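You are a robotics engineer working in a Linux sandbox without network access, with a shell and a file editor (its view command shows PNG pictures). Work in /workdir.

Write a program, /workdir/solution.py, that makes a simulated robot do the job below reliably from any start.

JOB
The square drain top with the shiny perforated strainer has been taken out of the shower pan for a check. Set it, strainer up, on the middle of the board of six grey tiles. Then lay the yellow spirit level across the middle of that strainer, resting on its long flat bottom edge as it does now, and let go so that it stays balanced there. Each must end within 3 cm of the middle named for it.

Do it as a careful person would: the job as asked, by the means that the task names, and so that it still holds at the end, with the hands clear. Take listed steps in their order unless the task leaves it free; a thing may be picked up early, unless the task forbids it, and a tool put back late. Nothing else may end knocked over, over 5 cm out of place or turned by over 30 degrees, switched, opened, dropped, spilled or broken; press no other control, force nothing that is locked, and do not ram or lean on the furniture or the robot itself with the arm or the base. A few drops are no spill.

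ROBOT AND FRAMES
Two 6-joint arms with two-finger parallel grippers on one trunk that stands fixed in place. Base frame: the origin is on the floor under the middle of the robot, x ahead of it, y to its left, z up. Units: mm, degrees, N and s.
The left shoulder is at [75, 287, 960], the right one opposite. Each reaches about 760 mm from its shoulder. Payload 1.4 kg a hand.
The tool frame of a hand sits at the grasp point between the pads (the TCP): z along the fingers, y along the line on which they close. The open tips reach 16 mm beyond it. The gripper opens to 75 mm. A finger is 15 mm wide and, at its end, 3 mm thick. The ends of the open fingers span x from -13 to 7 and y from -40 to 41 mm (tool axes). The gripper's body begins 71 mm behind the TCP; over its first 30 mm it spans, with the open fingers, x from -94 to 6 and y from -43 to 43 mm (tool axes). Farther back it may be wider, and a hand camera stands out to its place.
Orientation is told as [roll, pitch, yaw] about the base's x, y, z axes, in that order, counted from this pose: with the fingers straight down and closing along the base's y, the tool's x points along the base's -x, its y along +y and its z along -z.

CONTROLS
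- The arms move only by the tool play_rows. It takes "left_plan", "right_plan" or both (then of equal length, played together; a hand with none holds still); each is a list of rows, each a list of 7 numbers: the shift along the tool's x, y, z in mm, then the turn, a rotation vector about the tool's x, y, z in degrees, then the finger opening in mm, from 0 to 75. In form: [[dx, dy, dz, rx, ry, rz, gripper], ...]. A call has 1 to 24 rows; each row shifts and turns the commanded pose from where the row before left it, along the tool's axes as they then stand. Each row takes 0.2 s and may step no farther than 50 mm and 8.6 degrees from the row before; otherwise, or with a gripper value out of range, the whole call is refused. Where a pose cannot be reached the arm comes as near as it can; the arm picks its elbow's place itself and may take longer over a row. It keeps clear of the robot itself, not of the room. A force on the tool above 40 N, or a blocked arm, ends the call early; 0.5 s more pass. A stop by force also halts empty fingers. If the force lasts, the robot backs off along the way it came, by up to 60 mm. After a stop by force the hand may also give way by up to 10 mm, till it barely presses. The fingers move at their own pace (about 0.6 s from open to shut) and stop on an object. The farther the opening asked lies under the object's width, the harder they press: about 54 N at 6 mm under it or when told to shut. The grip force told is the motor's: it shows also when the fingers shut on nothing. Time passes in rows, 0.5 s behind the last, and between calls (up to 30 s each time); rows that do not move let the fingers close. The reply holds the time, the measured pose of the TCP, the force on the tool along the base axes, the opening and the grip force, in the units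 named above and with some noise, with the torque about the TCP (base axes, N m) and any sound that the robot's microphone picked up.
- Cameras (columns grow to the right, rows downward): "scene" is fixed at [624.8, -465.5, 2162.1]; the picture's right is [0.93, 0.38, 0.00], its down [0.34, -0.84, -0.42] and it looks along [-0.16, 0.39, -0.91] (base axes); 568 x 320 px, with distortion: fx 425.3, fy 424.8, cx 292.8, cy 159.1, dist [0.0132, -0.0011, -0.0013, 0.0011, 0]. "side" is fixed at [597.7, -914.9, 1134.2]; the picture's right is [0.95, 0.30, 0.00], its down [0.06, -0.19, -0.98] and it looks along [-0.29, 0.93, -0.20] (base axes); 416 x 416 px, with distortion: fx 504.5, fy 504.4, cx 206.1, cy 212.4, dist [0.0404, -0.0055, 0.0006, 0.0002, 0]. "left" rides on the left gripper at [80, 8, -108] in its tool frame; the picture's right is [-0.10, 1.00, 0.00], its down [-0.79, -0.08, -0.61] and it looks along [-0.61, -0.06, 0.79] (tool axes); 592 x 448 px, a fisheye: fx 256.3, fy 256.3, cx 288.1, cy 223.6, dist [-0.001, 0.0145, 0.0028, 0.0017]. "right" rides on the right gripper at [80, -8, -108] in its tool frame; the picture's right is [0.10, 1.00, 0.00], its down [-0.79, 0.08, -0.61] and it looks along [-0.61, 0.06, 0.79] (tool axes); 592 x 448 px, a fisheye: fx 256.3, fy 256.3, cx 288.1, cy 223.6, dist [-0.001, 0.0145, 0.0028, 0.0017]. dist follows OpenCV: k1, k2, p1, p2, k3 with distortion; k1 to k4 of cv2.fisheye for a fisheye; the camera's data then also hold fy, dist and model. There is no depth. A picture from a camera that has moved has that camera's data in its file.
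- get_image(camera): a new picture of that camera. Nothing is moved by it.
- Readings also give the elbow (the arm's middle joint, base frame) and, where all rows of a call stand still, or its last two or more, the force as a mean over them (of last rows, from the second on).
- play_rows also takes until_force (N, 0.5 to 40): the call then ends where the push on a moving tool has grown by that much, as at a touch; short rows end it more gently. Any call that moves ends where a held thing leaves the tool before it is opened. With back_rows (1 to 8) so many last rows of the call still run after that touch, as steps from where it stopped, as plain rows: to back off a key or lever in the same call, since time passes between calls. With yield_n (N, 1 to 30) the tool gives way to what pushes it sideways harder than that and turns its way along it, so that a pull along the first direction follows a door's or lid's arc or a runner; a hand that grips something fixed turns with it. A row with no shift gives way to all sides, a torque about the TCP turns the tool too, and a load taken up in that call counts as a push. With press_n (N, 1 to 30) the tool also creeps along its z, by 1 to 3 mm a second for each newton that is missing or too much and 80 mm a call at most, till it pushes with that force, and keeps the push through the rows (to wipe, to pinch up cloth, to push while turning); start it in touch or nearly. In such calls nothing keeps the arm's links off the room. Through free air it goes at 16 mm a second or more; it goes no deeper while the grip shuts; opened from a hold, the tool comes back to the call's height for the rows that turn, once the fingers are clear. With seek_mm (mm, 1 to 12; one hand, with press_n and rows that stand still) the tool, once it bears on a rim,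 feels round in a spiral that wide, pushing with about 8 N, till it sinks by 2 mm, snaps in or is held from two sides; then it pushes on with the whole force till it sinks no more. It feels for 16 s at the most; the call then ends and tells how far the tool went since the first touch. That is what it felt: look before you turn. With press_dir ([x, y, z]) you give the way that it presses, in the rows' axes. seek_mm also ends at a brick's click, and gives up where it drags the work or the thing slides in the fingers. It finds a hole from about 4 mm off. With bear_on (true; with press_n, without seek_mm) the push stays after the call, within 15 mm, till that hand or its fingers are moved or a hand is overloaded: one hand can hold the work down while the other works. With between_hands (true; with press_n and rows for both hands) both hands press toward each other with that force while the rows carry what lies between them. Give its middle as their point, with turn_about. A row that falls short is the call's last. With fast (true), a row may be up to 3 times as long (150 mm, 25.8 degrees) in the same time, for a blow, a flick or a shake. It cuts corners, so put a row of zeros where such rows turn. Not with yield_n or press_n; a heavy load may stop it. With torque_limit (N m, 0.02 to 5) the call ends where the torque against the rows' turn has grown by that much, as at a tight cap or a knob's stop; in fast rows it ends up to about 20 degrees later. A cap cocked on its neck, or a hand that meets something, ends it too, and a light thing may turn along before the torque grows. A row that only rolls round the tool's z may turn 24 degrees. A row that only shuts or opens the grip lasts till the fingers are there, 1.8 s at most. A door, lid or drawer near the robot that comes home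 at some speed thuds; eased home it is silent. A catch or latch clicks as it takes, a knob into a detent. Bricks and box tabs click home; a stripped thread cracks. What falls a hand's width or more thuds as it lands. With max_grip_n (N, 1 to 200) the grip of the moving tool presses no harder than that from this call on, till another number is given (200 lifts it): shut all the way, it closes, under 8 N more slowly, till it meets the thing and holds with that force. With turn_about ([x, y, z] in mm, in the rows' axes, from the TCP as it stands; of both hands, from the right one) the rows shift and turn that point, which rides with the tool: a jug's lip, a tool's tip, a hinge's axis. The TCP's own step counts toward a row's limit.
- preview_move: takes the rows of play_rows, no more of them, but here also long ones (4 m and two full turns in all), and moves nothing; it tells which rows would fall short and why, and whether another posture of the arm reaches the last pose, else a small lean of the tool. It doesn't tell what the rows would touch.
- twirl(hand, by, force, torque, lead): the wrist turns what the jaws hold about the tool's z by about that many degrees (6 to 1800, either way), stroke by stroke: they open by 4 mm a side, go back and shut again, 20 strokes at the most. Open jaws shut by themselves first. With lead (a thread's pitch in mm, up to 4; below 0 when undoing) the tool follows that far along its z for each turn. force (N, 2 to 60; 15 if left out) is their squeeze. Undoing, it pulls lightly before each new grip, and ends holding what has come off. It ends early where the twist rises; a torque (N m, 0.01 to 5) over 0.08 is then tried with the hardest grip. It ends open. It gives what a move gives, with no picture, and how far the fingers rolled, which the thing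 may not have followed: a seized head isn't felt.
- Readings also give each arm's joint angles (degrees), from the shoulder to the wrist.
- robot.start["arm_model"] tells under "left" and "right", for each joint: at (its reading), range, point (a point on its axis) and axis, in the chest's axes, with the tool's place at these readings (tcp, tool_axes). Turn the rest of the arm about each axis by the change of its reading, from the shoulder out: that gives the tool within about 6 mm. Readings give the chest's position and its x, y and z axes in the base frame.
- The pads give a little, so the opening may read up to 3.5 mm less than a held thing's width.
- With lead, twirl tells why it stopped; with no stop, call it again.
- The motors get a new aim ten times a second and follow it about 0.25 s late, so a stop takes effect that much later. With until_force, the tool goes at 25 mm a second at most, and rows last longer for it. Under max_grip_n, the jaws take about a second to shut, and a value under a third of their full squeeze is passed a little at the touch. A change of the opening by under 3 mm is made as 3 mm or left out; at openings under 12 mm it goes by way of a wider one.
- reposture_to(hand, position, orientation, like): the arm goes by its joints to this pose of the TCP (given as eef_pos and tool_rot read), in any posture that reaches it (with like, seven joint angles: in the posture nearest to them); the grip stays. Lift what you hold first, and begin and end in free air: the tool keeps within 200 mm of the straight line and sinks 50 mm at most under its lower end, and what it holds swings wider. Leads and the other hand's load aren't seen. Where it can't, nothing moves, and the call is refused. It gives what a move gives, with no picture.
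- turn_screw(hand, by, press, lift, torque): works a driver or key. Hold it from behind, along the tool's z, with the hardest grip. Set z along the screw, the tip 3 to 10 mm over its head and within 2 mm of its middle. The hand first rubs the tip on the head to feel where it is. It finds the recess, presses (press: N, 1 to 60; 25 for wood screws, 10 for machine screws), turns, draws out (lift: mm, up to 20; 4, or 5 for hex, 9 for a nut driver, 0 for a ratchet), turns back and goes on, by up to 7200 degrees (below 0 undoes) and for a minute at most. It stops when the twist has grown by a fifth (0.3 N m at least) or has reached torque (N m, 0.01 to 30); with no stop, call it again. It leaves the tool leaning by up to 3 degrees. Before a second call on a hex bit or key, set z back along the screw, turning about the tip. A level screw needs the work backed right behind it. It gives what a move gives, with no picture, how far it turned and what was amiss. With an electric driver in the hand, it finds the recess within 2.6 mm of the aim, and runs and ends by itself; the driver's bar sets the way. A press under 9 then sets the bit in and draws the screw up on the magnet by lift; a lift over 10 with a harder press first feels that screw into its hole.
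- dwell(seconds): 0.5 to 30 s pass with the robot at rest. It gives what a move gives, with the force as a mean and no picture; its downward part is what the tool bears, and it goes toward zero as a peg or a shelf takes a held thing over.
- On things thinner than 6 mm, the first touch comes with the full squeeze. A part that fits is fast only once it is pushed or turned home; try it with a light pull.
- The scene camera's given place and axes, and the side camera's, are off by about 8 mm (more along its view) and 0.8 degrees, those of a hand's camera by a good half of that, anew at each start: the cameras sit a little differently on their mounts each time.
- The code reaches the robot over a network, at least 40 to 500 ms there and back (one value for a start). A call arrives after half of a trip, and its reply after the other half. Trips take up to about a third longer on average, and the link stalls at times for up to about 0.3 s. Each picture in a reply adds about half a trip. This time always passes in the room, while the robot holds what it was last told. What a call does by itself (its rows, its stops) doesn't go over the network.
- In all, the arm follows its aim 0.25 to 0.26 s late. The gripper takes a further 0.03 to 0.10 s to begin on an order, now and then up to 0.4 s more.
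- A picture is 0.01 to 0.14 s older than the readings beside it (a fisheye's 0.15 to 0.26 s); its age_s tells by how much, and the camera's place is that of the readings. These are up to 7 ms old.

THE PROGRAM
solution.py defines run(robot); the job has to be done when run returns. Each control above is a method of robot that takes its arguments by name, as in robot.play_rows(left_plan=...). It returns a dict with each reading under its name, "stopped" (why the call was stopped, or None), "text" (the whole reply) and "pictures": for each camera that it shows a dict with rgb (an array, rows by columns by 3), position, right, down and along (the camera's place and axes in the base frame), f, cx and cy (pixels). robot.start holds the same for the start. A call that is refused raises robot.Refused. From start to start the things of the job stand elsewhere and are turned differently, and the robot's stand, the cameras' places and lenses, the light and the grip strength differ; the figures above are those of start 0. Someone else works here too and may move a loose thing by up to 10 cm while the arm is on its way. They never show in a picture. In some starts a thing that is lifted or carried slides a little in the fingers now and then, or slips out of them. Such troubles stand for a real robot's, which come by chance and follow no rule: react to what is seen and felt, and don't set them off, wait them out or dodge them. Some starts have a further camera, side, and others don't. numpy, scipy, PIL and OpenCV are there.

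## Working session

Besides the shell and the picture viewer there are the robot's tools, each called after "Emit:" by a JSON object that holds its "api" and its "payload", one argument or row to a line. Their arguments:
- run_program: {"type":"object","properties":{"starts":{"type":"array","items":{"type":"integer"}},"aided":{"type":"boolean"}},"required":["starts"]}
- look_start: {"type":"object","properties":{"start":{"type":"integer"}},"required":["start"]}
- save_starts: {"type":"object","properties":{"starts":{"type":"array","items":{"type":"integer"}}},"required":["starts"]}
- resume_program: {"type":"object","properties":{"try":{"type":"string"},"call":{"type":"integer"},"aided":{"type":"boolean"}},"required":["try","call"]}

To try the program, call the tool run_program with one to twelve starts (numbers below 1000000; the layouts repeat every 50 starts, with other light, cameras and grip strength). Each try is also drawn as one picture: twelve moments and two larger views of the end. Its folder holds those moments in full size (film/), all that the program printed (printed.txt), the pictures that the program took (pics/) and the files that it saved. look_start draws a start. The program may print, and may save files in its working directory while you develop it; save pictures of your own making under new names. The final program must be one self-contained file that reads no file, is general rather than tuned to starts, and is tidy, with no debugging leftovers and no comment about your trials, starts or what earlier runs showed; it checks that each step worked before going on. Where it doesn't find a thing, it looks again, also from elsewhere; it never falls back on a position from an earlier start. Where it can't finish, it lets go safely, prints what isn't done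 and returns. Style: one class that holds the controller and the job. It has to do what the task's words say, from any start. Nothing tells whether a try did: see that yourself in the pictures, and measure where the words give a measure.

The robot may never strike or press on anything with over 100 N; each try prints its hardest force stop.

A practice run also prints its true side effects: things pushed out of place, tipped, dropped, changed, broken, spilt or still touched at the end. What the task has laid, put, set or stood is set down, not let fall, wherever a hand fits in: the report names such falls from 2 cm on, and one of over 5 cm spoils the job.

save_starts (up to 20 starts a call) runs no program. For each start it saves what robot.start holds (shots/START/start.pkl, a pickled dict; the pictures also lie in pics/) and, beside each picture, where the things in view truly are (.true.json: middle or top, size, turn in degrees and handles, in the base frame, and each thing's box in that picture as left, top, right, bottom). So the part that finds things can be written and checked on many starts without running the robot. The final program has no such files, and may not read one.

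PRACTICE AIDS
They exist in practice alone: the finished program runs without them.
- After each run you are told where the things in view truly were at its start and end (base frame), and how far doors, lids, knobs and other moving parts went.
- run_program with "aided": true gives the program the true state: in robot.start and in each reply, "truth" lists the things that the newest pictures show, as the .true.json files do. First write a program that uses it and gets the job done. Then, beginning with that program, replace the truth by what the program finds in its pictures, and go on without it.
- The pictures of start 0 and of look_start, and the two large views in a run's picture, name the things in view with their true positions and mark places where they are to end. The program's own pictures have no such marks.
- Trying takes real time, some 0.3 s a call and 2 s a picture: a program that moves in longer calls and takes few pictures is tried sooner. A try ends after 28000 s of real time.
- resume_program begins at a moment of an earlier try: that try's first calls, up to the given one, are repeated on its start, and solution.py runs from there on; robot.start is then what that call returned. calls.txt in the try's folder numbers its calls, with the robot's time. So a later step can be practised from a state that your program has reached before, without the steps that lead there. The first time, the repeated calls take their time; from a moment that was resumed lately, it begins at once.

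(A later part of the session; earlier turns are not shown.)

```bash
cd /workdir && cat build.sh && wc -l src/*.py sol.py solution.py devtail.py && cat src/a_head.py src/b_vision.py src/c_search.py
```

```text
#!/bin/bash
cd /workdir; cat src/[a-z]_*.py > sol.py; cat sol.py devtail.py > solution.py
    79 src/a_head.py
    43 src/b_vision.py
    90 src/c_search.py
    79 src/d_fit.py
    93 src/e_outlines.py
   310 src/f_job.py
   694 sol.py
   738 solution.py
    44 devtail.py
  2170 total
"""Set the drain top on the tile board, then balance the spirit level on its strainer.

The drain top is wider than the gripper, so the right hand pinches its rim from the side.
The left hand takes the level from above. The scene camera finds the things and checks the
result; the hand cameras guide each approach. Lengths are in mm, angles in degrees, and poses
are 4 x 4 matrices in the base frame. A thing's pose lies at the middle of its underside.
"""
import cv2
import numpy as np
from scipy.optimize import least_squares
from scipy.spatial.transform import Rotation

BENCH_Z = 800.0
WORK_MIDDLE, WORK_REACH = (470.0, 100.0), (290.0, 540.0)

BOARD_HALF, BOARD_TOP, TILE_PITCH = (157.0, 104.5), 23.5, 105.0
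PLATE_HALF, PLATE_UNDER, PLATE_TOP = 54.0, 50.0, 58.0
STUB_RADIUS, HOLE_HALF, HOLE_PITCH = 35.0, 3.2, 9.8
HOLES = [(HOLE_PITCH * i, HOLE_PITCH * j) for i in range(-3, 4) for j in range(-3, 4)
         if i * i + j * j <= 10]
LEVEL_HALF, LEVEL_HALF_WIDTH, LEVEL_TOP, LEVEL_END = 125.0, 10.5, 43.0, 30.0

HANDS = ("left", "right")
JOINTS = [0, 1, 3, 4, 5, 6]  # the third reading is no joint
PARK_JOINTS = np.array([-60.0, 5, 90, 75, 90, 0])
WORK_JOINTS = {"left": np.array([0.0, 40, 60, 50, 90, 0]), "right": np.array([0.0, 45, 115, -50, 35, 70])}
MOST_LEAD = 25.0    # how far a command may lie from its goal to make up for sag
BEARING_LAG = 12.0  # the tool stays this far over its command only if something holds it up

PINCH_DISTANCE, PINCH_HEIGHT, PINCH_OPENING = 57.0, 53.5, 34.0
ENTRY_DISTANCE, LOOK_PLACE = 115.0, (140.0, 55.0)
CARRY_CLEARANCE = 12.0
GRIP_HEIGHT = 26.0

DARKER, LIGHTER, YELLOWER, PALER, OTHER = range(5)  # how an edge's inner side differs

UP = np.array([0.0, 0.0, 1.0])
FINGERS_DOWN = np.diag([-1.0, 1.0, -1.0])


# ---------------------------------------------------------------- geometry

def make_pose(position=(0, 0, 0), rotation=np.eye(3)):
    pose = np.eye(4)
    pose[:3, :3], pose[:3, 3] = rotation, position
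    return pose


def turn(axes, *angles):
    """Rotation matrix for turns about the named fixed axes, in their order."""
    return Rotation.from_euler(axes, np.squeeze(angles), degrees=True).as_matrix()


def rotation_vector(rotation):
    return Rotation.from_matrix(rotation).as_rotvec(degrees=True)


def carry(pose, points):
    """Points given in the frame of a pose, in the frame that the pose is given in."""
    return np.asarray(points, float) @ pose[:3, :3].T + pose[:3, 3]


def nudged(pose, shift=(0, 0, 0), twist=(0, 0, 0)):
    """The pose shifted, and turned about its own origin, along the base axes."""
    rotation = Rotation.from_rotvec(twist, degrees=True).as_matrix()
    return make_pose(pose[:3, 3] + shift, rotation @ pose[:3, :3])


def heading_of(direction):
    return np.degrees(np.arctan2(direction[1], direction[0]))


def tilt_of(pose):
    return np.degrees(np.arccos(np.clip(pose[2, 2], -1, 1)))


def apart(first, second):
    """Horizontal distance between two poses."""
    return np.linalg.norm(first[:2, 3] - second[:2, 3])


# ---------------------------------------------------------------- pictures

def make_view(picture):
    """A picture with its camera's pose and the channels that the searches use."""
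    rgb = picture["rgb"].astype(np.float32)
    axes = np.column_stack([picture["right"], picture["down"], picture["along"]])
    return dict(
        picture,
        pose=make_pose(picture["position"], Rotation.from_matrix(axes).as_matrix()),
        rgb=rgb,
        light=np.log(rgb.mean(axis=2) + 20),
        yellow=(rgb[..., :2].min(axis=2) - rgb[..., 2]) / (rgb.max(axis=2) + 20),
        clear=np.ones(rgb.shape[:2], np.float32),
    )


def project(view, points):
    """Pixels at which base-frame points show."""
    x, y, z = np.moveaxis(carry(np.linalg.inv(view["pose"]), points), -1, 0)
    k = np.r_[view.get("dist", ()), np.zeros(5)]
    if view.get("model") == "fisheye":
        radius = np.hypot(x, y) + 1e-9
        angle = np.arctan2(radius, z)
        gain = angle * np.polyval([k[3], k[2], k[1], k[0], 1], angle ** 2) / radius
        u, v = x * gain, y * gain
    else:
        x, y = x / np.maximum(z, 1), y / np.maximum(z, 1)
        r2 = np.minimum(x * x + y * y, 3)
        gain = np.polyval([k[4], k[1], k[0], 1], r2)
        u = x * gain + 2 * k[2] * x * y + k[3] * (r2 + 2 * x * x)
        v = y * gain + 2 * k[3] * x * y + k[2] * (r2 + 2 * y * y)
    return np.stack([view["f"] * u + view["cx"], view.get("fy", view["f"]) * v + view["cy"]], -1)


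def sample(image, pixels, border=cv2.BORDER_REPLICATE):
    """Values of an image at a two-dimensional array of pixels."""
    return cv2.remap(image, pixels.astype(np.float32), None, cv2.INTER_LINEAR, borderMode=border)


def blur(image, sigma):
    return cv2.GaussianBlur(image, (0, 0), sigma)


# ---------------------------------------------------------------- search for a thing's top

def share(region):
    """Weights that take the mean over a region."""
    return region / np.sum(region)


def board_cues(light, yellow):
    thin = cv2.morphologyEx(light, cv2.MORPH_TOPHAT, np.ones((5, 5), np.uint8))
    return [np.tanh(thin / 0.07), np.clip((yellow - np.percentile(yellow, 15) - 0.07) / 0.07, 0, 1)]


def board_weights(x, y):
    """Thin light joints between six smooth tiles, and no wood among them."""
    out = np.maximum(abs(x) - BOARD_HALF[0], abs(y) - BOARD_HALF[1])
    joint = np.minimum(abs(y), abs(abs(x) - TILE_PITCH / 2))
    joints, tiles = share((joint < 2) & (out < -5)), share((joint > 6) & (out < -6))
    return [joints + 0.3 * share(abs(out + 1) < 2) - 1.3 * tiles,
            0.3 * share(abs(out - 14) < 8) - 0.8 * share(out < -3)]


def drain_cues(light, yellow):
    return [np.tanh((light - blur(light, 1.5)) / 0.05), np.tanh((light - blur(light, 10)) / 0.15)]


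def drain_weights(x, y):
    """A round field of dark holes in a plate with a shiny rim."""
    i, j = np.round(x / HOLE_PITCH), np.round(y / HOLE_PITCH)
    off = np.maximum(abs(x - i * HOLE_PITCH), abs(y - j * HOLE_PITCH))
    field = i * i + j * j <= 10
    out = np.maximum(abs(x), abs(y)) - PLATE_HALF
    rim, plain = share(abs(out + 1.5) < 1.5), share(abs(out + 8) < 2.5)
    return [0.6 * (share(field & (off > 4)) - share(field & (off < 2.5))) + 0.25 * (rim - plain),
            0.4 * (share(~field & (out < -6)) - share(field))]


def level_cues(light, yellow):
    return [np.tanh((yellow - blur(yellow, 8)) / 0.2)]


def level_weights(x, y):
    """A bar that is yellower than what lies round it."""
    bar = (abs(x) < LEVEL_HALF) & (abs(y) < LEVEL_HALF_WIDTH + 1) & (abs(x) > 50)
    out = np.maximum(abs(x) - LEVEL_HALF, abs(y) - LEVEL_HALF_WIDTH - 8)
    return [share(bar) - 0.5 * share((out > 4) & (out < 20) & (abs(y) > 20))
            - 0.5 * share((out > 4) & (out < 20) & (abs(y) < 12))]


PATTERNS = {
    "board": dict(cues=board_cues, weights=board_weights, top=BOARD_TOP, radius=222,
                  cell=3, period=180, stride=2),
    "drain": dict(cues=drain_cues, weights=drain_weights, top=PLATE_TOP, radius=80,
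                  cell=2, period=90, stride=4),
    "level": dict(cues=level_cues, weights=level_weights, top=35, radius=152,
                  cell=4, period=180, stride=3),
}


def search(view, name, middle, reach, base_z, heading=None):
    """The upright pose near `middle` at which a thing's top matches best, and how well.

    With `heading`, only turns within 12 degrees of it are tried.
    """
    spec = PATTERNS[name]
    cell, half = spec["cell"], int(spec["radius"] / spec["cell"])
    counts = (np.broadcast_to(reach, 2) / cell).astype(int) + half
    xs, ys = (middle[i] + cell * np.arange(-counts[i], counts[i] + 1) for i in range(2))
    plane = np.stack(np.meshgrid(xs, ys, [base_z + spec["top"]], indexing="ij"), -1)[:, :, 0]
    pixels = project(view, plane)
    clear = sample(view["clear"], pixels, cv2.BORDER_CONSTANT)
    flat = [blur(sample(view[channel], pixels), 0.6) for channel in ("light", "yellow")]
    cues = [np.float32(cue * clear) for cue in spec["cues"](*flat)]
    fine = cell * (np.arange(3 * (2 * half + 1)) - 3 * half - 1) / 3
    grid = np.stack(np.meshgrid(fine, fine, indexing="ij"), -1)
    angles = (np.arange(0, spec["period"], spec["stride"]) if heading is None
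              else heading + np.arange(-12, 13, spec["stride"]))
    best = (-np.inf, None)
    global ALL;ALL=[]
    for angle in angles:
        layers = spec["weights"](*np.moveaxis(grid @ turn("z", angle)[:2, :2], -1, 0))
        layers = [layer.reshape(2 * half + 1, 3, -1, 3).sum(axis=(1, 3)) for layer in layers]
        match = sum(cv2.matchTemplate(cue, np.float32(layer), cv2.TM_CCORR)
                    for cue, layer in zip(cues, layers))
        ALL.append(match)
        i, j = np.unravel_index(match.argmax(), match.shape)
        if match[i, j] > best[0]:
            best = (match[i, j], make_pose((xs[i + half], ys[j + half], base_z), turn("z", angle)))
    return best[1], float(best[0])
```

```bash
cd /workdir && cat src/d_fit.py src/e_outlines.py
```

```text
# ---------------------------------------------------------------- fit of a thing's outline

def edge(corners, kind, inside, spacing=5.0):
    """Probes along a polyline: rows of point, direction, a point on the inner side, and kind."""
    rows = []
    corners = np.asarray(corners, float)
    for start, end in zip(corners, corners[1:]):
        length = np.linalg.norm(end - start)
        count = max(1, round(length / spacing))
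        for part in (np.arange(count) + 0.5) / count:
            rows.append(np.r_[start + part * (end - start), (end - start) / length, inside, kind])
    return rows


def edge_candidates(view, pixels, normals, kinds, reach):
    """For each probe, the offsets along its normal of the clearest edges, and their weights."""
    offsets = np.arange(-reach - 2, reach + 2.1, 0.5)
    lines = pixels[:, None] + offsets[:, None] * normals[:, None]
    sideways = normals[:, None, ::-1] * [1, -1]
    rgb, yellow = (np.mean([sample(view[channel], lines + k * sideways) for k in (-1.2, 0, 1.2)], axis=0)
                   for channel in ("rgb", "yellow"))
    rgb, yellow = ((profile[:, 3:-1] + profile[:, 4:] - profile[:, 1:-3] - profile[:, :-4]) / 3
                   for profile in (rgb / (rgb.mean(axis=(1, 2), keepdims=True) + 20), yellow))
    light, colour = rgb.mean(axis=2), np.sqrt(np.mean(rgb ** 2, axis=2) + yellow ** 2)
    response = np.stack([light, -light, -2 * yellow, 2 * yellow, colour])[kinds, np.arange(len(kinds))]
    before, here, after = response[:, :-2], response[:, 1:-1], response[:, 2:]
    clear = sample(view["clear"], lines, cv2.BORDER_CONSTANT)[:, 3:-3] > 0.9
    peaks = np.where((here > before) & (here >= after) & (here > 0.012) & clear, here, 0)
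    places = offsets[3:-3] + 0.25 * (after - before) / np.maximum(2 * here - before - after, 1e-6)
    best = np.argsort(-peaks, axis=1)[:, :5]
    peaks, places = (np.take_along_axis(table, best, 1) for table in (peaks, places))
    return np.clip(places, -1e3, 1e3), peaks / (peaks + 0.02 + 0.5 * peaks[:, :1])


def fit(view, outline, guess, shift_doubt, twist_doubt):
    """The pose near `guess` that lays an outline on the picture's edges, and the share that fits.

    `outline` gives the probes in the thing's frame for a camera's place in that frame. The
    doubts are standard deviations along and about the base axes.
    """
    doubt = np.r_[np.broadcast_to(shift_doubt, 3), np.broadcast_to(twist_doubt, 3)]
    scatter = np.random.default_rng(0).normal(size=(160, 6))
    scatter[0] = 0

    def posed(state):
        return nudged(guess, state[:3] * doubt[:3], state[3:] * doubt[3:])

    state = np.zeros(6)
    for reach, spread, widths in ((32, 1.0, (6, 4, 3, 2, 1.5, 1.2, 1)), (10, 0.25, (2, 1.5, 1, 0.8, 0.8)),
                                  (4, 0.0, (1, 0.8, 0.7, 0.7))):
        pose = posed(state)
        probes = np.array(outline(carry(np.linalg.inv(pose), view["pose"][:3, 3])))
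        pixels = project(view, carry(pose, probes[:, :3]))
        seen = sample(view["clear"], pixels[None], cv2.BORDER_CONSTANT)[0] > 0.9
        if seen.sum() < 15:
            return guess, 0.0
        probes, pixels = probes[seen], pixels[seen]
        along = project(view, carry(pose, probes[:, :3] + 0.5 * probes[:, 3:6])) - pixels
        normals = along[:, ::-1] * [1, -1] / (np.linalg.norm(along, axis=1, keepdims=True) + 1e-9)
        inward = np.sum((project(view, carry(pose, probes[:, 6:9])) - pixels) * normals, axis=1)
        normals[inward > 0] *= -1
        places, weights = edge_candidates(view, pixels, normals, probes[:, 9].astype(int), reach)
        slopes = np.column_stack([
            np.sum((project(view, carry(posed(state + step), probes[:, :3])) - pixels) * normals, 1) / 0.01
            for step in 0.01 * np.eye(6)])
        steps = spread * scatter[:160 if spread else 1]
        for width in np.repeat(widths, 2):
            misses = places - (steps @ slopes.T)[..., None]
            likes = weights * np.exp(-0.5 * (misses / width) ** 2)
            pulls = likes / (likes.sum(axis=2, keepdims=True) + 0.1) / (4 * width ** 2)
            stiffness = (slopes.T * pulls.sum(axis=2)[:, None]) @ slopes + np.eye(6)
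            force = np.sum(pulls * places, axis=2) @ slopes - state
            steps = np.linalg.solve(stiffness, force[..., None])[..., 0]
        winner = np.argmax(likes.max(axis=2).sum(axis=1) - 0.5 * np.sum((state + steps) ** 2, axis=1))
        state = state + steps[winner]
    global DBG;DBG=(pixels,normals,places,likes[winner],probes)
    return posed(state), float(np.mean(likes[winner].max(axis=1) > 0.1))


# ---------------------------------------------------------------- outlines

FINGER = np.array([[-39.4, 0, -34.2], [-2.5, -1.6, 9], [6.4, -1, 10.8], [9, 0.5, 12],
                   [9.5, 5.4, -16.7], [11, 20.7, -56]])
SQUARE = np.array([[1, -1], [1, 1], [-1, 1], [-1, -1], [1, -1]])


def at_height(points, z):
    return np.column_stack([points, np.full(len(points), z)])


def fingers(gap):
    """Corners of the two fingers, as a hand camera sees them, in the tool frame."""
    return [(FINGER + (0, gap / 2, 0)) * (1, side, 1) for side in (-1, 1)]


def finger_outline(gap):
    return [probe for finger in fingers(gap)
            for probe in edge(finger, DARKER, finger[[0, 2, 4]].mean(axis=0), 3.5)]


def board_outline(eye):
    probes = edge(at_height(SQUARE * BOARD_HALF, BOARD_TOP), OTHER, (0, 0, BOARD_TOP), 25)
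    for x, y in ((0, 0), (-TILE_PITCH / 2, None), (TILE_PITCH / 2, None)):
        for side in (-2.4, 2.4):
            ends = ([(-150, side), (150, side)] if y == 0 else [(x + side, -98), (x + side, 98)])
            probes += edge(at_height(ends, BOARD_TOP), LIGHTER, (x, 0, BOARD_TOP), 14)
    return probes


def drain_outline(eye):
    """The plate's rim, the part of the stub that the plate leaves in sight, and the holes."""
    probes = []
    corners = SQUARE * PLATE_HALF
    facing = [np.dot(a + b, eye[:2]) > 2 * PLATE_HALF ** 2 for a, b in zip(corners, corners[1:])]
    for k in range(4):
        if facing[k] or eye[2] > PLATE_TOP + 12:
            probes += edge(at_height(corners[k:k + 2], PLATE_TOP), OTHER, UP, 6)
        if facing[k]:
            probes += edge(at_height(corners[k:k + 2], PLATE_UNDER), OTHER, UP, 6)
        if facing[k] != facing[k - 1]:
            probes += edge([(*corners[k], PLATE_UNDER), (*corners[k], PLATE_TOP)], OTHER, UP, 3)
    half = np.arccos(min(1, STUB_RADIUS / (np.hypot(*eye[:2]) + 1e-9))) + 1e-3
    angles = np.arctan2(eye[1], eye[0]) + np.linspace(-half, half, 21)
    foot = at_height(STUB_RADIUS * np.column_stack([np.cos(angles), np.sin(angles)]), 0)
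    path = [foot[0] + PLATE_UNDER * UP, *foot, foot[-1] + PLATE_UNDER * UP]
    for probe in edge(path, DARKER, 25 * UP, 2.5):
        rise = (PLATE_UNDER - 2 - probe[2]) / max(eye[2] - probe[2], 1e-3)
        if np.abs(probe[:2] + rise * (eye[:2] - probe[:2])).max() > PLATE_HALF:
            probes.append(probe)
    if eye[2] - PLATE_TOP > 0.5 * np.hypot(*eye[:2]):
        for hole in HOLES:
            probes += edge(at_height(SQUARE * HOLE_HALF + hole, PLATE_TOP), DARKER, (*hole, PLATE_TOP), 7)
    return probes


def level_outline(eye):
    """The level's yellow silhouette and the white patches on its top."""
    middle = 20 * UP
    width = LEVEL_HALF_WIDTH
    probes = []
    for side in (-1, 1):
        if side * eye[1] > width + 3:
            probes += edge([(-LEVEL_HALF, side * width, 0), (LEVEL_HALF, side * width, 0)],
                           YELLOWER, middle)
        for end in (-1, 1):
            if side * eye[1] < width + 3:
                ridge = [(LEVEL_HALF, width, LEVEL_END), (50, width, LEVEL_TOP), (20, width, LEVEL_TOP)]
                probes += edge(np.multiply(ridge, (end, side, 1)), YELLOWER, middle * LEVEL_TOP / 20, 4)
            patch = np.multiply([(22, 7.5, LEVEL_TOP), (42, 7.5, LEVEL_TOP)], (end, side, 1))
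            probes += edge(patch, PALER, (33 * end, 0, LEVEL_TOP), 5)
    for end in (-1, 1):
        z = 0 if end * eye[0] > LEVEL_HALF else LEVEL_END
        probes += edge([(end * LEVEL_HALF, -8, z), (end * LEVEL_HALF, 8, z)], YELLOWER, middle, 2)
        for x in (18.5, 51):
            probes += edge([(end * x, -4, LEVEL_TOP), (end * x, 4, LEVEL_TOP)], PALER,
                           (33 * end, 0, LEVEL_TOP), 1.3)
    return probes


OUTLINES = {"board": board_outline, "drain": drain_outline, "level": level_outline}
LEVEL_CORNERS = [(x, y, z) for x in np.linspace(-LEVEL_HALF, LEVEL_HALF, 11)
                 for y in (-LEVEL_HALF_WIDTH, LEVEL_HALF_WIDTH)
                 for z in (0, np.interp(abs(x), (50, LEVEL_HALF), (LEVEL_TOP, LEVEL_END)))]


def shade(view, points, margin=4):
    """Marks what lies behind these base-frame points as hidden."""
    hull = cv2.convexHull(np.int32(project(view, points)))
    cv2.fillConvexPoly(view["clear"], hull, 0)
    cv2.polylines(view["clear"], [hull], True, 0, 2 * margin)
```

```bash
cd /workdir && cat src/f_job.py devtail.py
```

```text
# ---------------------------------------------------------------- grips

def rim_pinch(heading, pitch, distance=PINCH_DISTANCE, rise=0.0):
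    """Tool pose for the rim, from the drain top's foot: fingers level, one above the other."""
    level_hand = np.array([[0.0, 0, 1], [1, 0, 0], [0, 1, 0]])
    place = turn("z", heading) @ (-distance, 0, PINCH_HEIGHT + rise)
    return make_pose(place, turn("yz", pitch, heading) @ level_hand)


def top_grip(lean, back=0.0, rise=0.0):
    """Tool pose for the level, in its frame: fingers down, their tips leaning along it."""
    return make_pose((-back, 0, GRIP_HEIGHT + rise), turn("y", -lean) @ FINGERS_DOWN)


def unturned(pose):
    """The pose with its tilt but without its turn about the vertical."""
    axis = np.cross(UP, pose[:3, 2])
    return make_pose(pose[:3, 3], Rotation.from_rotvec(axis).as_matrix())


class Setback(Exception):
    """A step did not work out; the scene has to be looked at anew."""


class DrainJob:
    def __init__(self, robot):
        self.robot = robot
        self.state = robot.start
        self.aim = {hand: self.tool(hand) for hand in HANDS}
        self.opening = {hand: self.gap(hand) for hand in HANDS}
        self.mount = {hand: self.measure_mount(hand) for hand in HANDS}

    # ------------------------------------------------------------ readings and kinematics

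    def tool(self, hand):
        rotation = turn("xyz", *self.state[hand + "_tool_rot"]) @ FINGERS_DOWN
        return make_pose(self.state[hand + "_eef_pos"], rotation)

    def gap(self, hand):
        return self.state[hand + "_finger_gap"]

    def joints(self, hand):
        return np.array(self.state[hand + "_joint angles"])[JOINTS]

    def pose_at(self, hand, joints):
        model = self.robot.start["arm_model"][hand]
        points, axes, readings = (np.array(model[key])[JOINTS] for key in ("point", "axis", "at"))
        turns = Rotation.from_rotvec(axes * (joints - readings)[:, None], degrees=True).as_matrix()
        pose = make_pose(self.robot.start["chest position"], np.transpose(self.robot.start["chest axes"]))
        for point, rotation in zip(points, turns):
            pose = pose @ make_pose(point - rotation @ point, rotation)
        return pose @ make_pose(model["tcp"], Rotation.from_matrix(np.transpose(model["tool_axes"])).as_matrix())

    def joints_for(self, hand, pose, seed):
        """Joint angles for a pose, and how far they stay from their limits (below 0: out of reach)."""
        low, high = np.array(self.robot.start["arm_model"][hand]["range"])[JOINTS].T

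        def miss(joints):
            now = self.pose_at(hand, joints)
            return np.r_[now[:3, 3] - pose[:3, 3], 3 * rotation_vector(now[:3, :3] @ pose[:3, :3].T)]

        found = least_squares(miss, np.clip(seed, low + 1, high - 1), bounds=(low, high),
                              xtol=1e-4, ftol=1e-3, max_nfev=30)
        error = np.linalg.norm(found.fun)
        return found.x, (-error if error > 1 else min((found.x - low).min(), (high - found.x).min()))

    def leeway(self, hand, poses):
        """The least distance from a joint limit over a series of poses."""
        joints, least = WORK_JOINTS[hand], np.inf
        for pose in poses:
            joints, margin = self.joints_for(hand, pose, joints)
            least = min(least, margin)
            if least < 0:
                break
        return least

    # ------------------------------------------------------------ motion

    def play(self, hand, poses):
        """Leads the commanded pose through `poses`, one row each."""
        while poses:
            part, poses = poses[:24], poses[24:]
            steps = [np.linalg.inv(a) @ b for a, b in zip([self.aim[hand]] + part, part)]
            rows = [np.r_[step[:3, 3], rotation_vector(step[:3, :3]), self.opening[hand]].tolist()
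                    for step in steps]
            self.state = self.robot.play_rows(**{hand + "_plan": rows})
            self.aim[hand] = part[-1]
            trouble = self.state["stopped"] or next((key for key in self.state if "out of reach" in key), None)
            if trouble:
                self.aim[hand] = self.tool(hand)
                raise Setback(f"the {hand} arm's move ended early ({trouble})")

    def line(self, hand, goal, stride=20.0):
        """Moves the commanded pose straight to a goal, by `stride` a row."""
        start = self.aim[hand]
        shift = goal[:3, 3] - start[:3, 3]
        twist = rotation_vector(goal[:3, :3] @ start[:3, :3].T)
        count = int(max(np.linalg.norm(shift) / stride, np.linalg.norm(twist) / min(6, stride / 3))) + 1
        self.play(hand, [nudged(start, shift * k / count, twist * k / count) for k in range(1, count + 1)])

    def swing(self, hand, joints):
        """Moves by the joints to a posture, in free air."""
        start, _ = self.joints_for(hand, self.aim[hand], self.joints(hand))
        count = int(np.abs(joints - start).sum() / 7) + 1
        self.play(hand, [self.pose_at(hand, start + (joints - start) * k / count) for k in range(1, count + 1)])

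    def swing_to(self, hand, pose):
        joints, margin = self.joints_for(hand, pose, WORK_JOINTS[hand])
        if margin < 0:
            raise Setback(f"the {hand} arm cannot reach the pose it needs")
        self.swing(hand, joints)

    def reach(self, hand, goal, stride=20.0, within=2.5, tries=3):
        """Brings the measured pose to a goal, making up for sag and friction."""
        for _ in range(tries):
            now = self.tool(hand)
            shift = goal[:3, 3] - now[:3, 3]
            twist = rotation_vector(goal[:3, :3] @ now[:3, :3].T)
            if np.linalg.norm(shift) < within and np.linalg.norm(twist) < 1.5:
                break
            aim = nudged(self.aim[hand], shift, twist)
            excess = aim[:3, 3] - goal[:3, 3]
            aim[:3, 3] = goal[:3, 3] + np.clip(excess, -MOST_LEAD, MOST_LEAD)
            self.line(hand, aim, stride)

    def set_down(self, hand, goal):
        """Lowers the load to just under `goal`, or till the arm bears on it."""
        floor = goal[2, 3] - 3
        while self.tool(hand)[2, 3] > floor + 1 and self.tool(hand)[2, 3] - self.aim[hand][2, 3] < BEARING_LAG:
            drop = np.clip(self.tool(hand)[2, 3] - floor, 3, 8)
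            self.line(hand, nudged(self.aim[hand], -drop * UP), 3)

    def grip(self, hand, opening, rest=None):
        self.opening[hand] = opening
        start = self.aim[hand]
        self.play(hand, [start if rest is None else rest] * 4)

    def park(self, hand):
        self.opening[hand] = 75.0
        self.swing(hand, PARK_JOINTS)

    # ------------------------------------------------------------ seeing

    def measure_mount(self, hand):
        """The camera's pose in the tool frame, corrected by where the fingers show."""
        view = make_view(self.state["pictures"][hand])
        seen, quality = fit(view, lambda eye: finger_outline(self.gap(hand)), self.tool(hand), 4, 0.4)
        return np.linalg.inv(seen if quality > 0.6 else self.tool(hand)) @ view["pose"]

    def view(self, camera):
        view = make_view(self.robot.get_image(camera=camera)["pictures"][camera])
        if camera in HANDS:
            tool = self.tool(camera)
            view["pose"] = tool @ self.mount[camera]
            view["clear"][int(0.67 * len(view["clear"])):] = 0
            for finger in fingers(self.gap(camera)):
                shade(view, carry(tool, finger))
        return view

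    def locate(self, view, name, guess, doubt, twist=3.0):
        """A thing's pose in a hand's picture, sought within about twice `doubt` of a guess."""
        offsets = [(0, 0, 0)]
        if doubt > 8:
            offsets += [turn("z", angle) @ (1.5 * doubt, 0, 0) for angle in range(0, 360, 60)]
        found = [fit(view, OUTLINES[name], nudged(guess, offset), min(doubt, 9), twist) for offset in offsets]
        pose, quality = max(found, key=lambda result: result[1])
        self.note(name, view, pose, quality, guess)
        if quality < 0.55:
            raise Setback(f"the {name} is not where it was")
        return pose

    def note(self, *args):
        pass

    def survey(self):
        """Poses of the board, the drain top and the level, from the scene camera."""
        view = self.view("scene")
        level, level_match = search(view, "level", WORK_MIDDLE, WORK_REACH, BENCH_Z)
        drain, drain_match = search(view, "drain", WORK_MIDDLE, WORK_REACH, BENCH_Z)
        board, board_match = search(view, "board", WORK_MIDDLE, WORK_REACH, BENCH_Z)
        if np.all(np.abs(carry(np.linalg.inv(board), drain[:3, 3])[:2]) < BOARD_HALF):
            drain, drain_match = search(view, "drain", drain[:2, 3], 24, BENCH_Z + BOARD_TOP)
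        if apart(level, drain) < 90:
            level, level_match = search(view, "level", level[:2, 3], 60, drain[2, 3] + PLATE_TOP)
        self.note("survey", board, drain, level, (board_match, drain_match, level_match))
        return board, drain, level

    # ------------------------------------------------------------ the drain top

    def plan_pinch(self, foot, corner=None):
        """Heading and pitch of the pinch that leave the right arm's joints the most room."""
        best = (-np.inf, None)
        for pitch in (5, 8, 11):
            for heading in range(20, 111, 5):
                poses = [foot @ rim_pinch(heading, pitch, *place) for place in
                         ((PINCH_DISTANCE, 0), (PINCH_DISTANCE, 50), (ENTRY_DISTANCE, 0), LOOK_PLACE)]
                room = self.leeway("right", poses)
                off_corner = 0 if corner is None else abs((heading - corner + 45) % 90 - 45)
                merit = min(room, 16) - 0.2 * off_corner - pitch + 0.02 * room
                if room > 2 and merit > best[0]:
                    best = (merit, (heading, pitch))
            if best[0] > 6:
                break
        if best[1] is None:
            raise Setback("the right hand cannot reach the drain top's place")
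        return best[1]

    def pick_drain(self, drain):
        """Pinches the rim and lifts; gives the drain top's pose in the tool frame."""
        hand = "right"
        heading, pitch = self.plan_pinch(unturned(drain), heading_of(drain[:3, 0]) + 45)
        self.note("plan", heading, pitch)
        self.opening[hand] = PINCH_OPENING
        self.swing_to(hand, unturned(drain) @ rim_pinch(heading, pitch + 10, LOOK_PLACE[0], 130))
        self.line(hand, unturned(drain) @ rim_pinch(heading, pitch, *LOOK_PLACE))
        drain = self.locate(self.view(hand), "drain", drain, 15)
        for distance in (ENTRY_DISTANCE, 85, PINCH_DISTANCE):
            self.reach(hand, unturned(drain) @ rim_pinch(heading, pitch, distance), 12)
            drain = self.locate(self.view(hand), "drain", drain, 4, 1.5)
        self.grip(hand, 0.0)
        if not 5 < self.gap(hand) < 14:
            raise Setback("the fingers did not close on the rim")
        return heading, pitch, drain

    def move_drain(self, board, drain):
        hand = "right"
        target = make_pose(board[:3, 3] + BOARD_TOP * UP)
        new_heading, new_pitch = self.plan_pinch(target)
        heading, pitch, seen = self.pick_drain(drain)
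        shift = seen[:3, 3] - drain[:3, 3]
        rise = target[2, 3] - drain[2, 3] + CARRY_CLEARANCE + 8
        self.reach(hand, unturned(seen) @ rim_pinch(heading, pitch, rise=rise), 8)
        held = self.locate(self.view(hand), "drain", self.tool(hand) @ np.linalg.inv(
            unturned(seen) @ rim_pinch(heading, 0)) @ seen, 4, 3)
        target = nudged(target, shift)
        self.reach(hand, target @ rim_pinch(new_heading, new_pitch, rise=CARRY_CLEARANCE + 8), 16)
        self.view(hand)
        self.view("scene")
        self.set_down(hand, target @ rim_pinch(new_heading, new_pitch))
        self.view(hand)
        self.grip(hand, PINCH_OPENING, target @ rim_pinch(new_heading, new_pitch))
        self.view(hand)
        self.line(hand, target @ rim_pinch(new_heading, new_pitch, ENTRY_DISTANCE), 10)
        self.view(hand)
        self.line(hand, target @ rim_pinch(new_heading, new_pitch + 10, LOOK_PLACE[0], 130))
        self.park(hand)

    # ------------------------------------------------------------ the level

    def move_level(self, drain, level):
        hand = "left"
        if level[0, 0] < 0:
            level = nudged(level, twist=180 * UP)
        base = carry(make_pose(self.robot.start["chest position"]), self.robot.start["arm_model"][hand]["point"][0])
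        heading = heading_of(drain[:3, 3] - base)
        target = make_pose(drain[:3, 3] + PLATE_TOP * UP, turn("z", heading))
        for lean in (20, 25, 30, 35):
            poses = [level @ top_grip(lean, 45, 125), level @ top_grip(lean), target @ top_grip(lean, rise=50)]
            if self.leeway(hand, [nudged(pose, 20 * turn("z", heading)[0]) for pose in poses]) > 10:
                break
        self.note("plan", heading, lean)
        self.opening[hand] = 75.0
        self.swing_to(hand, level @ top_grip(lean, 45, 125))
        seen = self.locate(self.view(hand), "level", level, 15)
        for rise in (50, 0):
            upright = make_pose(seen[:3, 3], turn("z", heading_of(seen[:3, 0])))
            self.reach(hand, upright @ top_grip(lean, rise=rise), 12)
            seen = self.locate(self.view(hand), "level", seen, 4, 1.5)
        self.grip(hand, 0.0)
        if not 15 < self.gap(hand) < 25:
            raise Setback("the fingers did not close on the level")
        in_hand = np.linalg.inv(self.tool(hand)) @ seen
        self.reach(hand, upright @ top_grip(lean, rise=target[2, 3] - level[2, 3] + 25), 12)
        in_hand = np.linalg.inv(self.tool(hand)) @ self.locate(self.view(hand), "level", self.tool(hand) @ in_hand, 3, 3)
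        self.reach(hand, target @ make_pose((-30, 80, 30)) @ top_grip(lean), 16, tries=2)
        doubt = 15
        for rise in (25, 10, None):
            view = self.view(hand)
            held = self.locate(view, "level", self.tool(hand) @ in_hand, 2, 2)
            in_hand = np.linalg.inv(self.tool(hand)) @ held
            shade(view, carry(held, LEVEL_CORNERS))
            drain = self.locate(view, "drain", drain, doubt, 3 if doubt > 8 else 1.5)
            doubt = 3
            target = unturned(drain) @ make_pose(PLATE_TOP * UP, turn("z", heading))
            centre = carry(np.linalg.inv(in_hand), (0, 0, 0))
            goal = target @ np.linalg.inv(in_hand)
            if rise is not None:
                self.reach(hand, nudged(goal, rise * UP), 10)
        self.set_down(hand, goal)
        self.view(hand)
        self.grip(hand, 60.0, nudged(self.aim[hand], (self.tool(hand)[2, 3] - self.aim[hand][2, 3]) * UP))
        self.view(hand)
        self.line(hand, goal @ make_pose((0, 0, -75)), 10)
        self.view(hand)
        self.line(hand, nudged(self.aim[hand], turn("z", heading) @ (-60, 0, 50)))
        self.park(hand)

    def run(self):
        self.park("left")
        board, drain, level = self.survey()
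        self.move_drain(board, drain)
        board, drain, level = self.survey()
        self.move_level(drain, level)
        self.survey()


def run(robot):
    DrainJob(robot).run()


# ======== development wrapper ========
import pickle as _pk, traceback as _tb, time as _time
np.set_printoptions(precision=1,suppress=True,linewidth=170)
_NM={'board':'tiled sample board','drain':'square drain top','level':'torpedo level'}
class _Rob:
    def __init__(s,r):
        s._r=r;s.start=r.start;s.Refused=r.Refused;s.log=[('start',r.start)];s.truth={};s._t(r.start);s.n=0
    def _t(s,rep):
        for t in rep.get('truth',[]):
            if t['name'] in _NM.values():
                o=s.truth.get(t['name'])
                if o is not None and rep.get('taken') and (np.abs(np.subtract(o['centre'],t['centre'])).max()>1.5 or abs(o['tilt']-t['tilt'])>1):
                    print('   ~',t['name'][:6],t['centre'],t['yaw'],'tilt',t['tilt'])
                if o is None or rep.get('taken'):s.truth[t['name']]=t
    def __getattr__(s,k):
        f=getattr(s._r,k)
        def g(**kw):
            rep=f(**kw);s.n+=1;s.log.append((k,rep));s._t(dict(rep,taken=k=='get_image'));return rep
        return g
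class _Dev(DrainJob):
    def play(s,hand,poses,*a,**k):
        try: super().play(hand,poses,*a,**k)
        finally:
            T=s.tool(hand);A=s.aim[hand]
            print(f"#{s.robot.n} t{s.state['time']} {hand[0]} n{len(poses)}",T[:3,3],'err',T[:3,3]-A[:3,3],rotation_vector(T[:3,:3]@A[:3,:3].T),'gap',s.gap(hand),'F',s.state[hand+'_wrist_force'],'q',s.joints(hand).round().astype(int))
    def note(s,name,*a):
        if name=='survey':
            o=''
            for n,p,m in zip(_NM,a[:3],a[3]):
                t=s.robot.truth.get(_NM[n]);o+=f' {n} {m:.2f} '+(str(None) if p is None else f'{p[:3,3]} {heading_of(p[:3,0]):.0f}'+(f" e{p[:2,3]-t['centre'][:2]}" if t else ''))
            print('SURVEY',o)
        elif name in _NM:
            v,p,q,g=a;t=s.robot.truth.get(_NM[name]);h={'board':12,'drain':29,'level':21.5}[name]
            s.robot.log.append(('fit',dict(name=name,pose=p,q=q,guess=g,cam=v['pose'],clear=np.packbits(v['clear']>.5))))
            print(f'  FIT#{s.robot.n} {name} q{q:.2f}',p[:3,3],f'yaw {heading_of(p[:3,0]):.0f} up',np.degrees(p[:2,2]),'d',p[:3,3]-g[:3,3],*(('e',carry(p,h*UP)-t['centre']) if t else ()))
        else: print('  NOTE',name,*a)
def run(robot):
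    r=_Rob(robot)
    try: _Dev(r).run()
    except Exception: print(_tb.format_exc())
    finally:
        _pk.dump(r.log,open('log.pkl','wb'));print('\n'*3+' '*1900+'.')
```

Emit:
{"api": "run_program", "payload": {
  "starts": [0,1,2],
  "aided": true
}}

```text
start 0: the program ran to its end; ended at 111 s after 69 calls; force stops 0; side effects: none; picture: runs/008_start0/film.png
truly, at the start (base frame, mm): square drain top middle [530.0, -220.0, 829.0], turned -90.0 degrees; tiled sample board middle [481.0, 65.0, 812.0], turned 85.0 degrees; torpedo level middle [496.0, 420.0, 821.0], turned 0.0 degrees; cement board middle [480.0, -705.0, 806.0], turned -90.0 degrees; chrome strainer middle [530.0, -220.0, 856.0], turned -90.0 degrees
truly, at the end (base frame, mm): square drain top middle [481.0, 70.0, 852.0], turned -45.0 degrees; tiled sample board middle [481.0, 65.0, 812.0], turned 85.0 degrees; torpedo level middle [491.0, 62.0, 903.0], turned -32.0 degrees; cement board middle [480.0, -705.0, 806.0], turned -90.0 degrees
truly, parts that move: direction switch slides from 0 (shut) to 14 (open) mm: 0 at the start, 0 to 0 on the way, 0 at the end; gauge power button slides from 0 (shut) to 2 (open) mm: -0 at the start, -0 to -0 on the way, -0 at the end
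37 73 44 91 -3]
   ~ torped [491.0, 62.0, 903.0] -32.0 tilt 0
#65 t104.2 l n8 [459.3  87.9 958.1] err [-1.5 -0.3 -7.4] [ 0.3  0.9 -0. ] gap 59.8 F [1.9, -1.1, -1.6] q [29 29 73 55 91 -3]
#67 t105.8 l n4 [ 411.   116.5 1013.7] err [ 2.  -2.  -1.8] [-0.2 -0.  -0.1] gap 59.8 F [0.5, -0.8, -1.4] q [28 15 80 61 91 -4]
#68 t110.3 l n19 [ 207.   556.2 1015.9] err [ 1.6  4.3 -1.4] [ 0.  -0.  -0.1] gap 74.8 F [3.1, 3.3, 0.9] q [-60   6  89  75  90   0]
SURVEY  board 0.39 [452.  64. 800.] 86 e[-29.  -1.] drain 0.50 [452.   72.  823.5] 32 e[-29.   2.] level 1.02 [466.   56.  881.5] 147 e[-25.  -6.]



                                                                                                                                                                                                                                                                                                                                                                                                                                                                                                                                                                                                                                                                                                                                                                                                                                                                                                                                                                                                                                                                                                                                                                                                                                                                                                                                                                                                                                                                                                                                                                                                                                                                                                                                                                                                                                                                          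                                                                                                  .

start 1: the program ran to its end; ended at 117 s after 72 calls; force stops 0; side effects: none; picture: runs/008_start1/film.png
truly, at the start (base frame, mm): square drain top middle [580.0, -170.0, 829.0], turned -90.0 degrees; tiled sample board middle [500.0, 139.0, 812.0], turned 69.0 degrees; torpedo level middle [542.0, 463.0, 821.0], turned 0.0 degrees; cement board middle [530.0, -655.0, 806.0], turned -90.0 degrees; chrome strainer middle [580.0, -170.0, 856.0], turned -90.0 degrees
truly, at the end (base frame, mm): square drain top middle [506.0, 141.0, 852.0], turned -59.0 degrees; tiled sample board middle [500.0, 139.0, 812.0], turned 69.0 degrees; torpedo level middle [524.0, 129.0, 903.0], turned -20.0 degrees; cement board middle [530.0, -655.0, 806.0], turned -90.0 degrees; direction switch middle [486.0, -805.0, 827.0], slid to 0.0 (shut 0.0, open 14.0); cordless driver middle [470.0, -886.0, 826.0], turned 6.0 degrees
truly, parts that move: direction switch slides from 0 (shut) to 14 (open) mm: 0 at the start, 0 to 0 on the way, 0 at the end; gauge power button slides from 0 (shut) to 2 (open) mm: -0 at the start, -0 to -0 on the way, -0 at the end
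0] q [18 35 78 40 88 -1]
   ~ torped [524.0, 129.0, 903.0] -20.0 tilt 0
#68 t111.6 l n8 [488.6 154.6 956.7] err [ 3.4 -2.1 -3.6] [-0.1 -0.2 -0.1] gap 59.7 F [5.9, -0.9, 0.7] q [18 24 82 46 88 -1]
#70 t113.2 l n4 [ 432.2  174.8 1009.8] err [ 3.9 -1.2 -0.5] [-0.2 -0.4  0.1] gap 59.7 F [3.7, -1.4, 0.6] q [18 10 88 54 88 -1]
#71 t117.1 l n16 [ 208.4  553.5 1015.9] err [ 3.   1.7 -1.3] [-0.1 -0.1 -0. ] gap 74.9 F [4.5, 4.8, 3.5] q [-60   6  90  75  90   0]
SURVEY  board 0.36 [500. 142. 800.] 68 e[0. 3.] drain 0.38 [320. -54. 800.] 52 e[-186. -195.] level 0.78 [506. 172. 800.] 159 e[-18.  43.]



                                                                                                                                                                                                                                                                                                                                                                                                                                                                                                                                                                                                                                                                                                                                                                                                                                                                                                                                                                                                                                                                                                                                                                                                                                                                                                                                                                                                                                                                                                                                                                                                                                                                                                                                                                                                                                                                          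                                                                                                  .

start 2: the program ran to its end; ended at 115 s after 72 calls; force stops 0; side effects: none; picture: runs/008_start2/film.png
truly, at the start (base frame, mm): square drain top middle [580.0, -220.0, 829.0], turned -90.0 degrees; tiled sample board middle [477.0, 112.0, 812.0], turned -164.0 degrees; torpedo level middle [544.0, 347.0, 821.0], turned 0.0 degrees; cement board middle [530.0, -705.0, 806.0], turned -90.0 degrees; chrome strainer middle [580.0, -220.0, 856.0], turned -90.0 degrees
truly, at the end (base frame, mm): square drain top middle [485.0, 117.0, 852.0], turned -48.0 degrees; tiled sample board middle [477.0, 112.0, 812.0], turned -164.0 degrees; torpedo level middle [490.0, 115.0, 903.0], turned -22.0 degrees; cement board middle [530.0, -705.0, 806.0], turned -90.0 degrees
truly, parts that move: gauge power button slides from 0 (shut) to 2 (open) mm: -0 at the start, -0 to -0 on the way, -0 at the end
] [0.3 0.3 0.1] gap 59.8 F [-6.2, 1.6, -1.7] q [22 34 78 45 88 -2]
#68 t109.2 l n8 [461.6 132.8 960.9] err [-0.4  0.2 -9.1] [ 0.1  0.9 -0.1] gap 59.8 F [0.9, -0.6, -2.2] q [22 27 75 58 89 -2]
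#70 t110.8 l n4 [ 409.3  155.4 1017.3] err [ 2.1 -1.6 -2.7] [-0.3 -0.3 -0.1] gap 59.8 F [4.3, -1.2, 1.9] q [22 14 81 64 89 -2]
#71 t114.8 l n17 [ 207.   552.7 1013.7] err [ 1.6  1.2 -3.4] [ 0.  -0.1 -0. ] gap 74.8 F [0.6, -0.6, -0.2] q [-60   5  90  74  90   0]
SURVEY  board 0.45 [479. 106. 800.] 16 e[ 2. -6.] drain 0.63 [486.  110.  823.5] 28 e[ 1. -7.] level 1.06 [494.  108.  881.5] 159 e[ 4. -7.]



                                                                                                                                                                                                                                                                                                                                                                                                                                                                                                                                                                                                                                                                                                                                                                                                                                                                                                                                                                                                                                                                                                                                                                                                                                                                                                                                                                                                                                                                                                                                                                                                                                                                                                                                                                                                                                                                                                                                                                            .
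```

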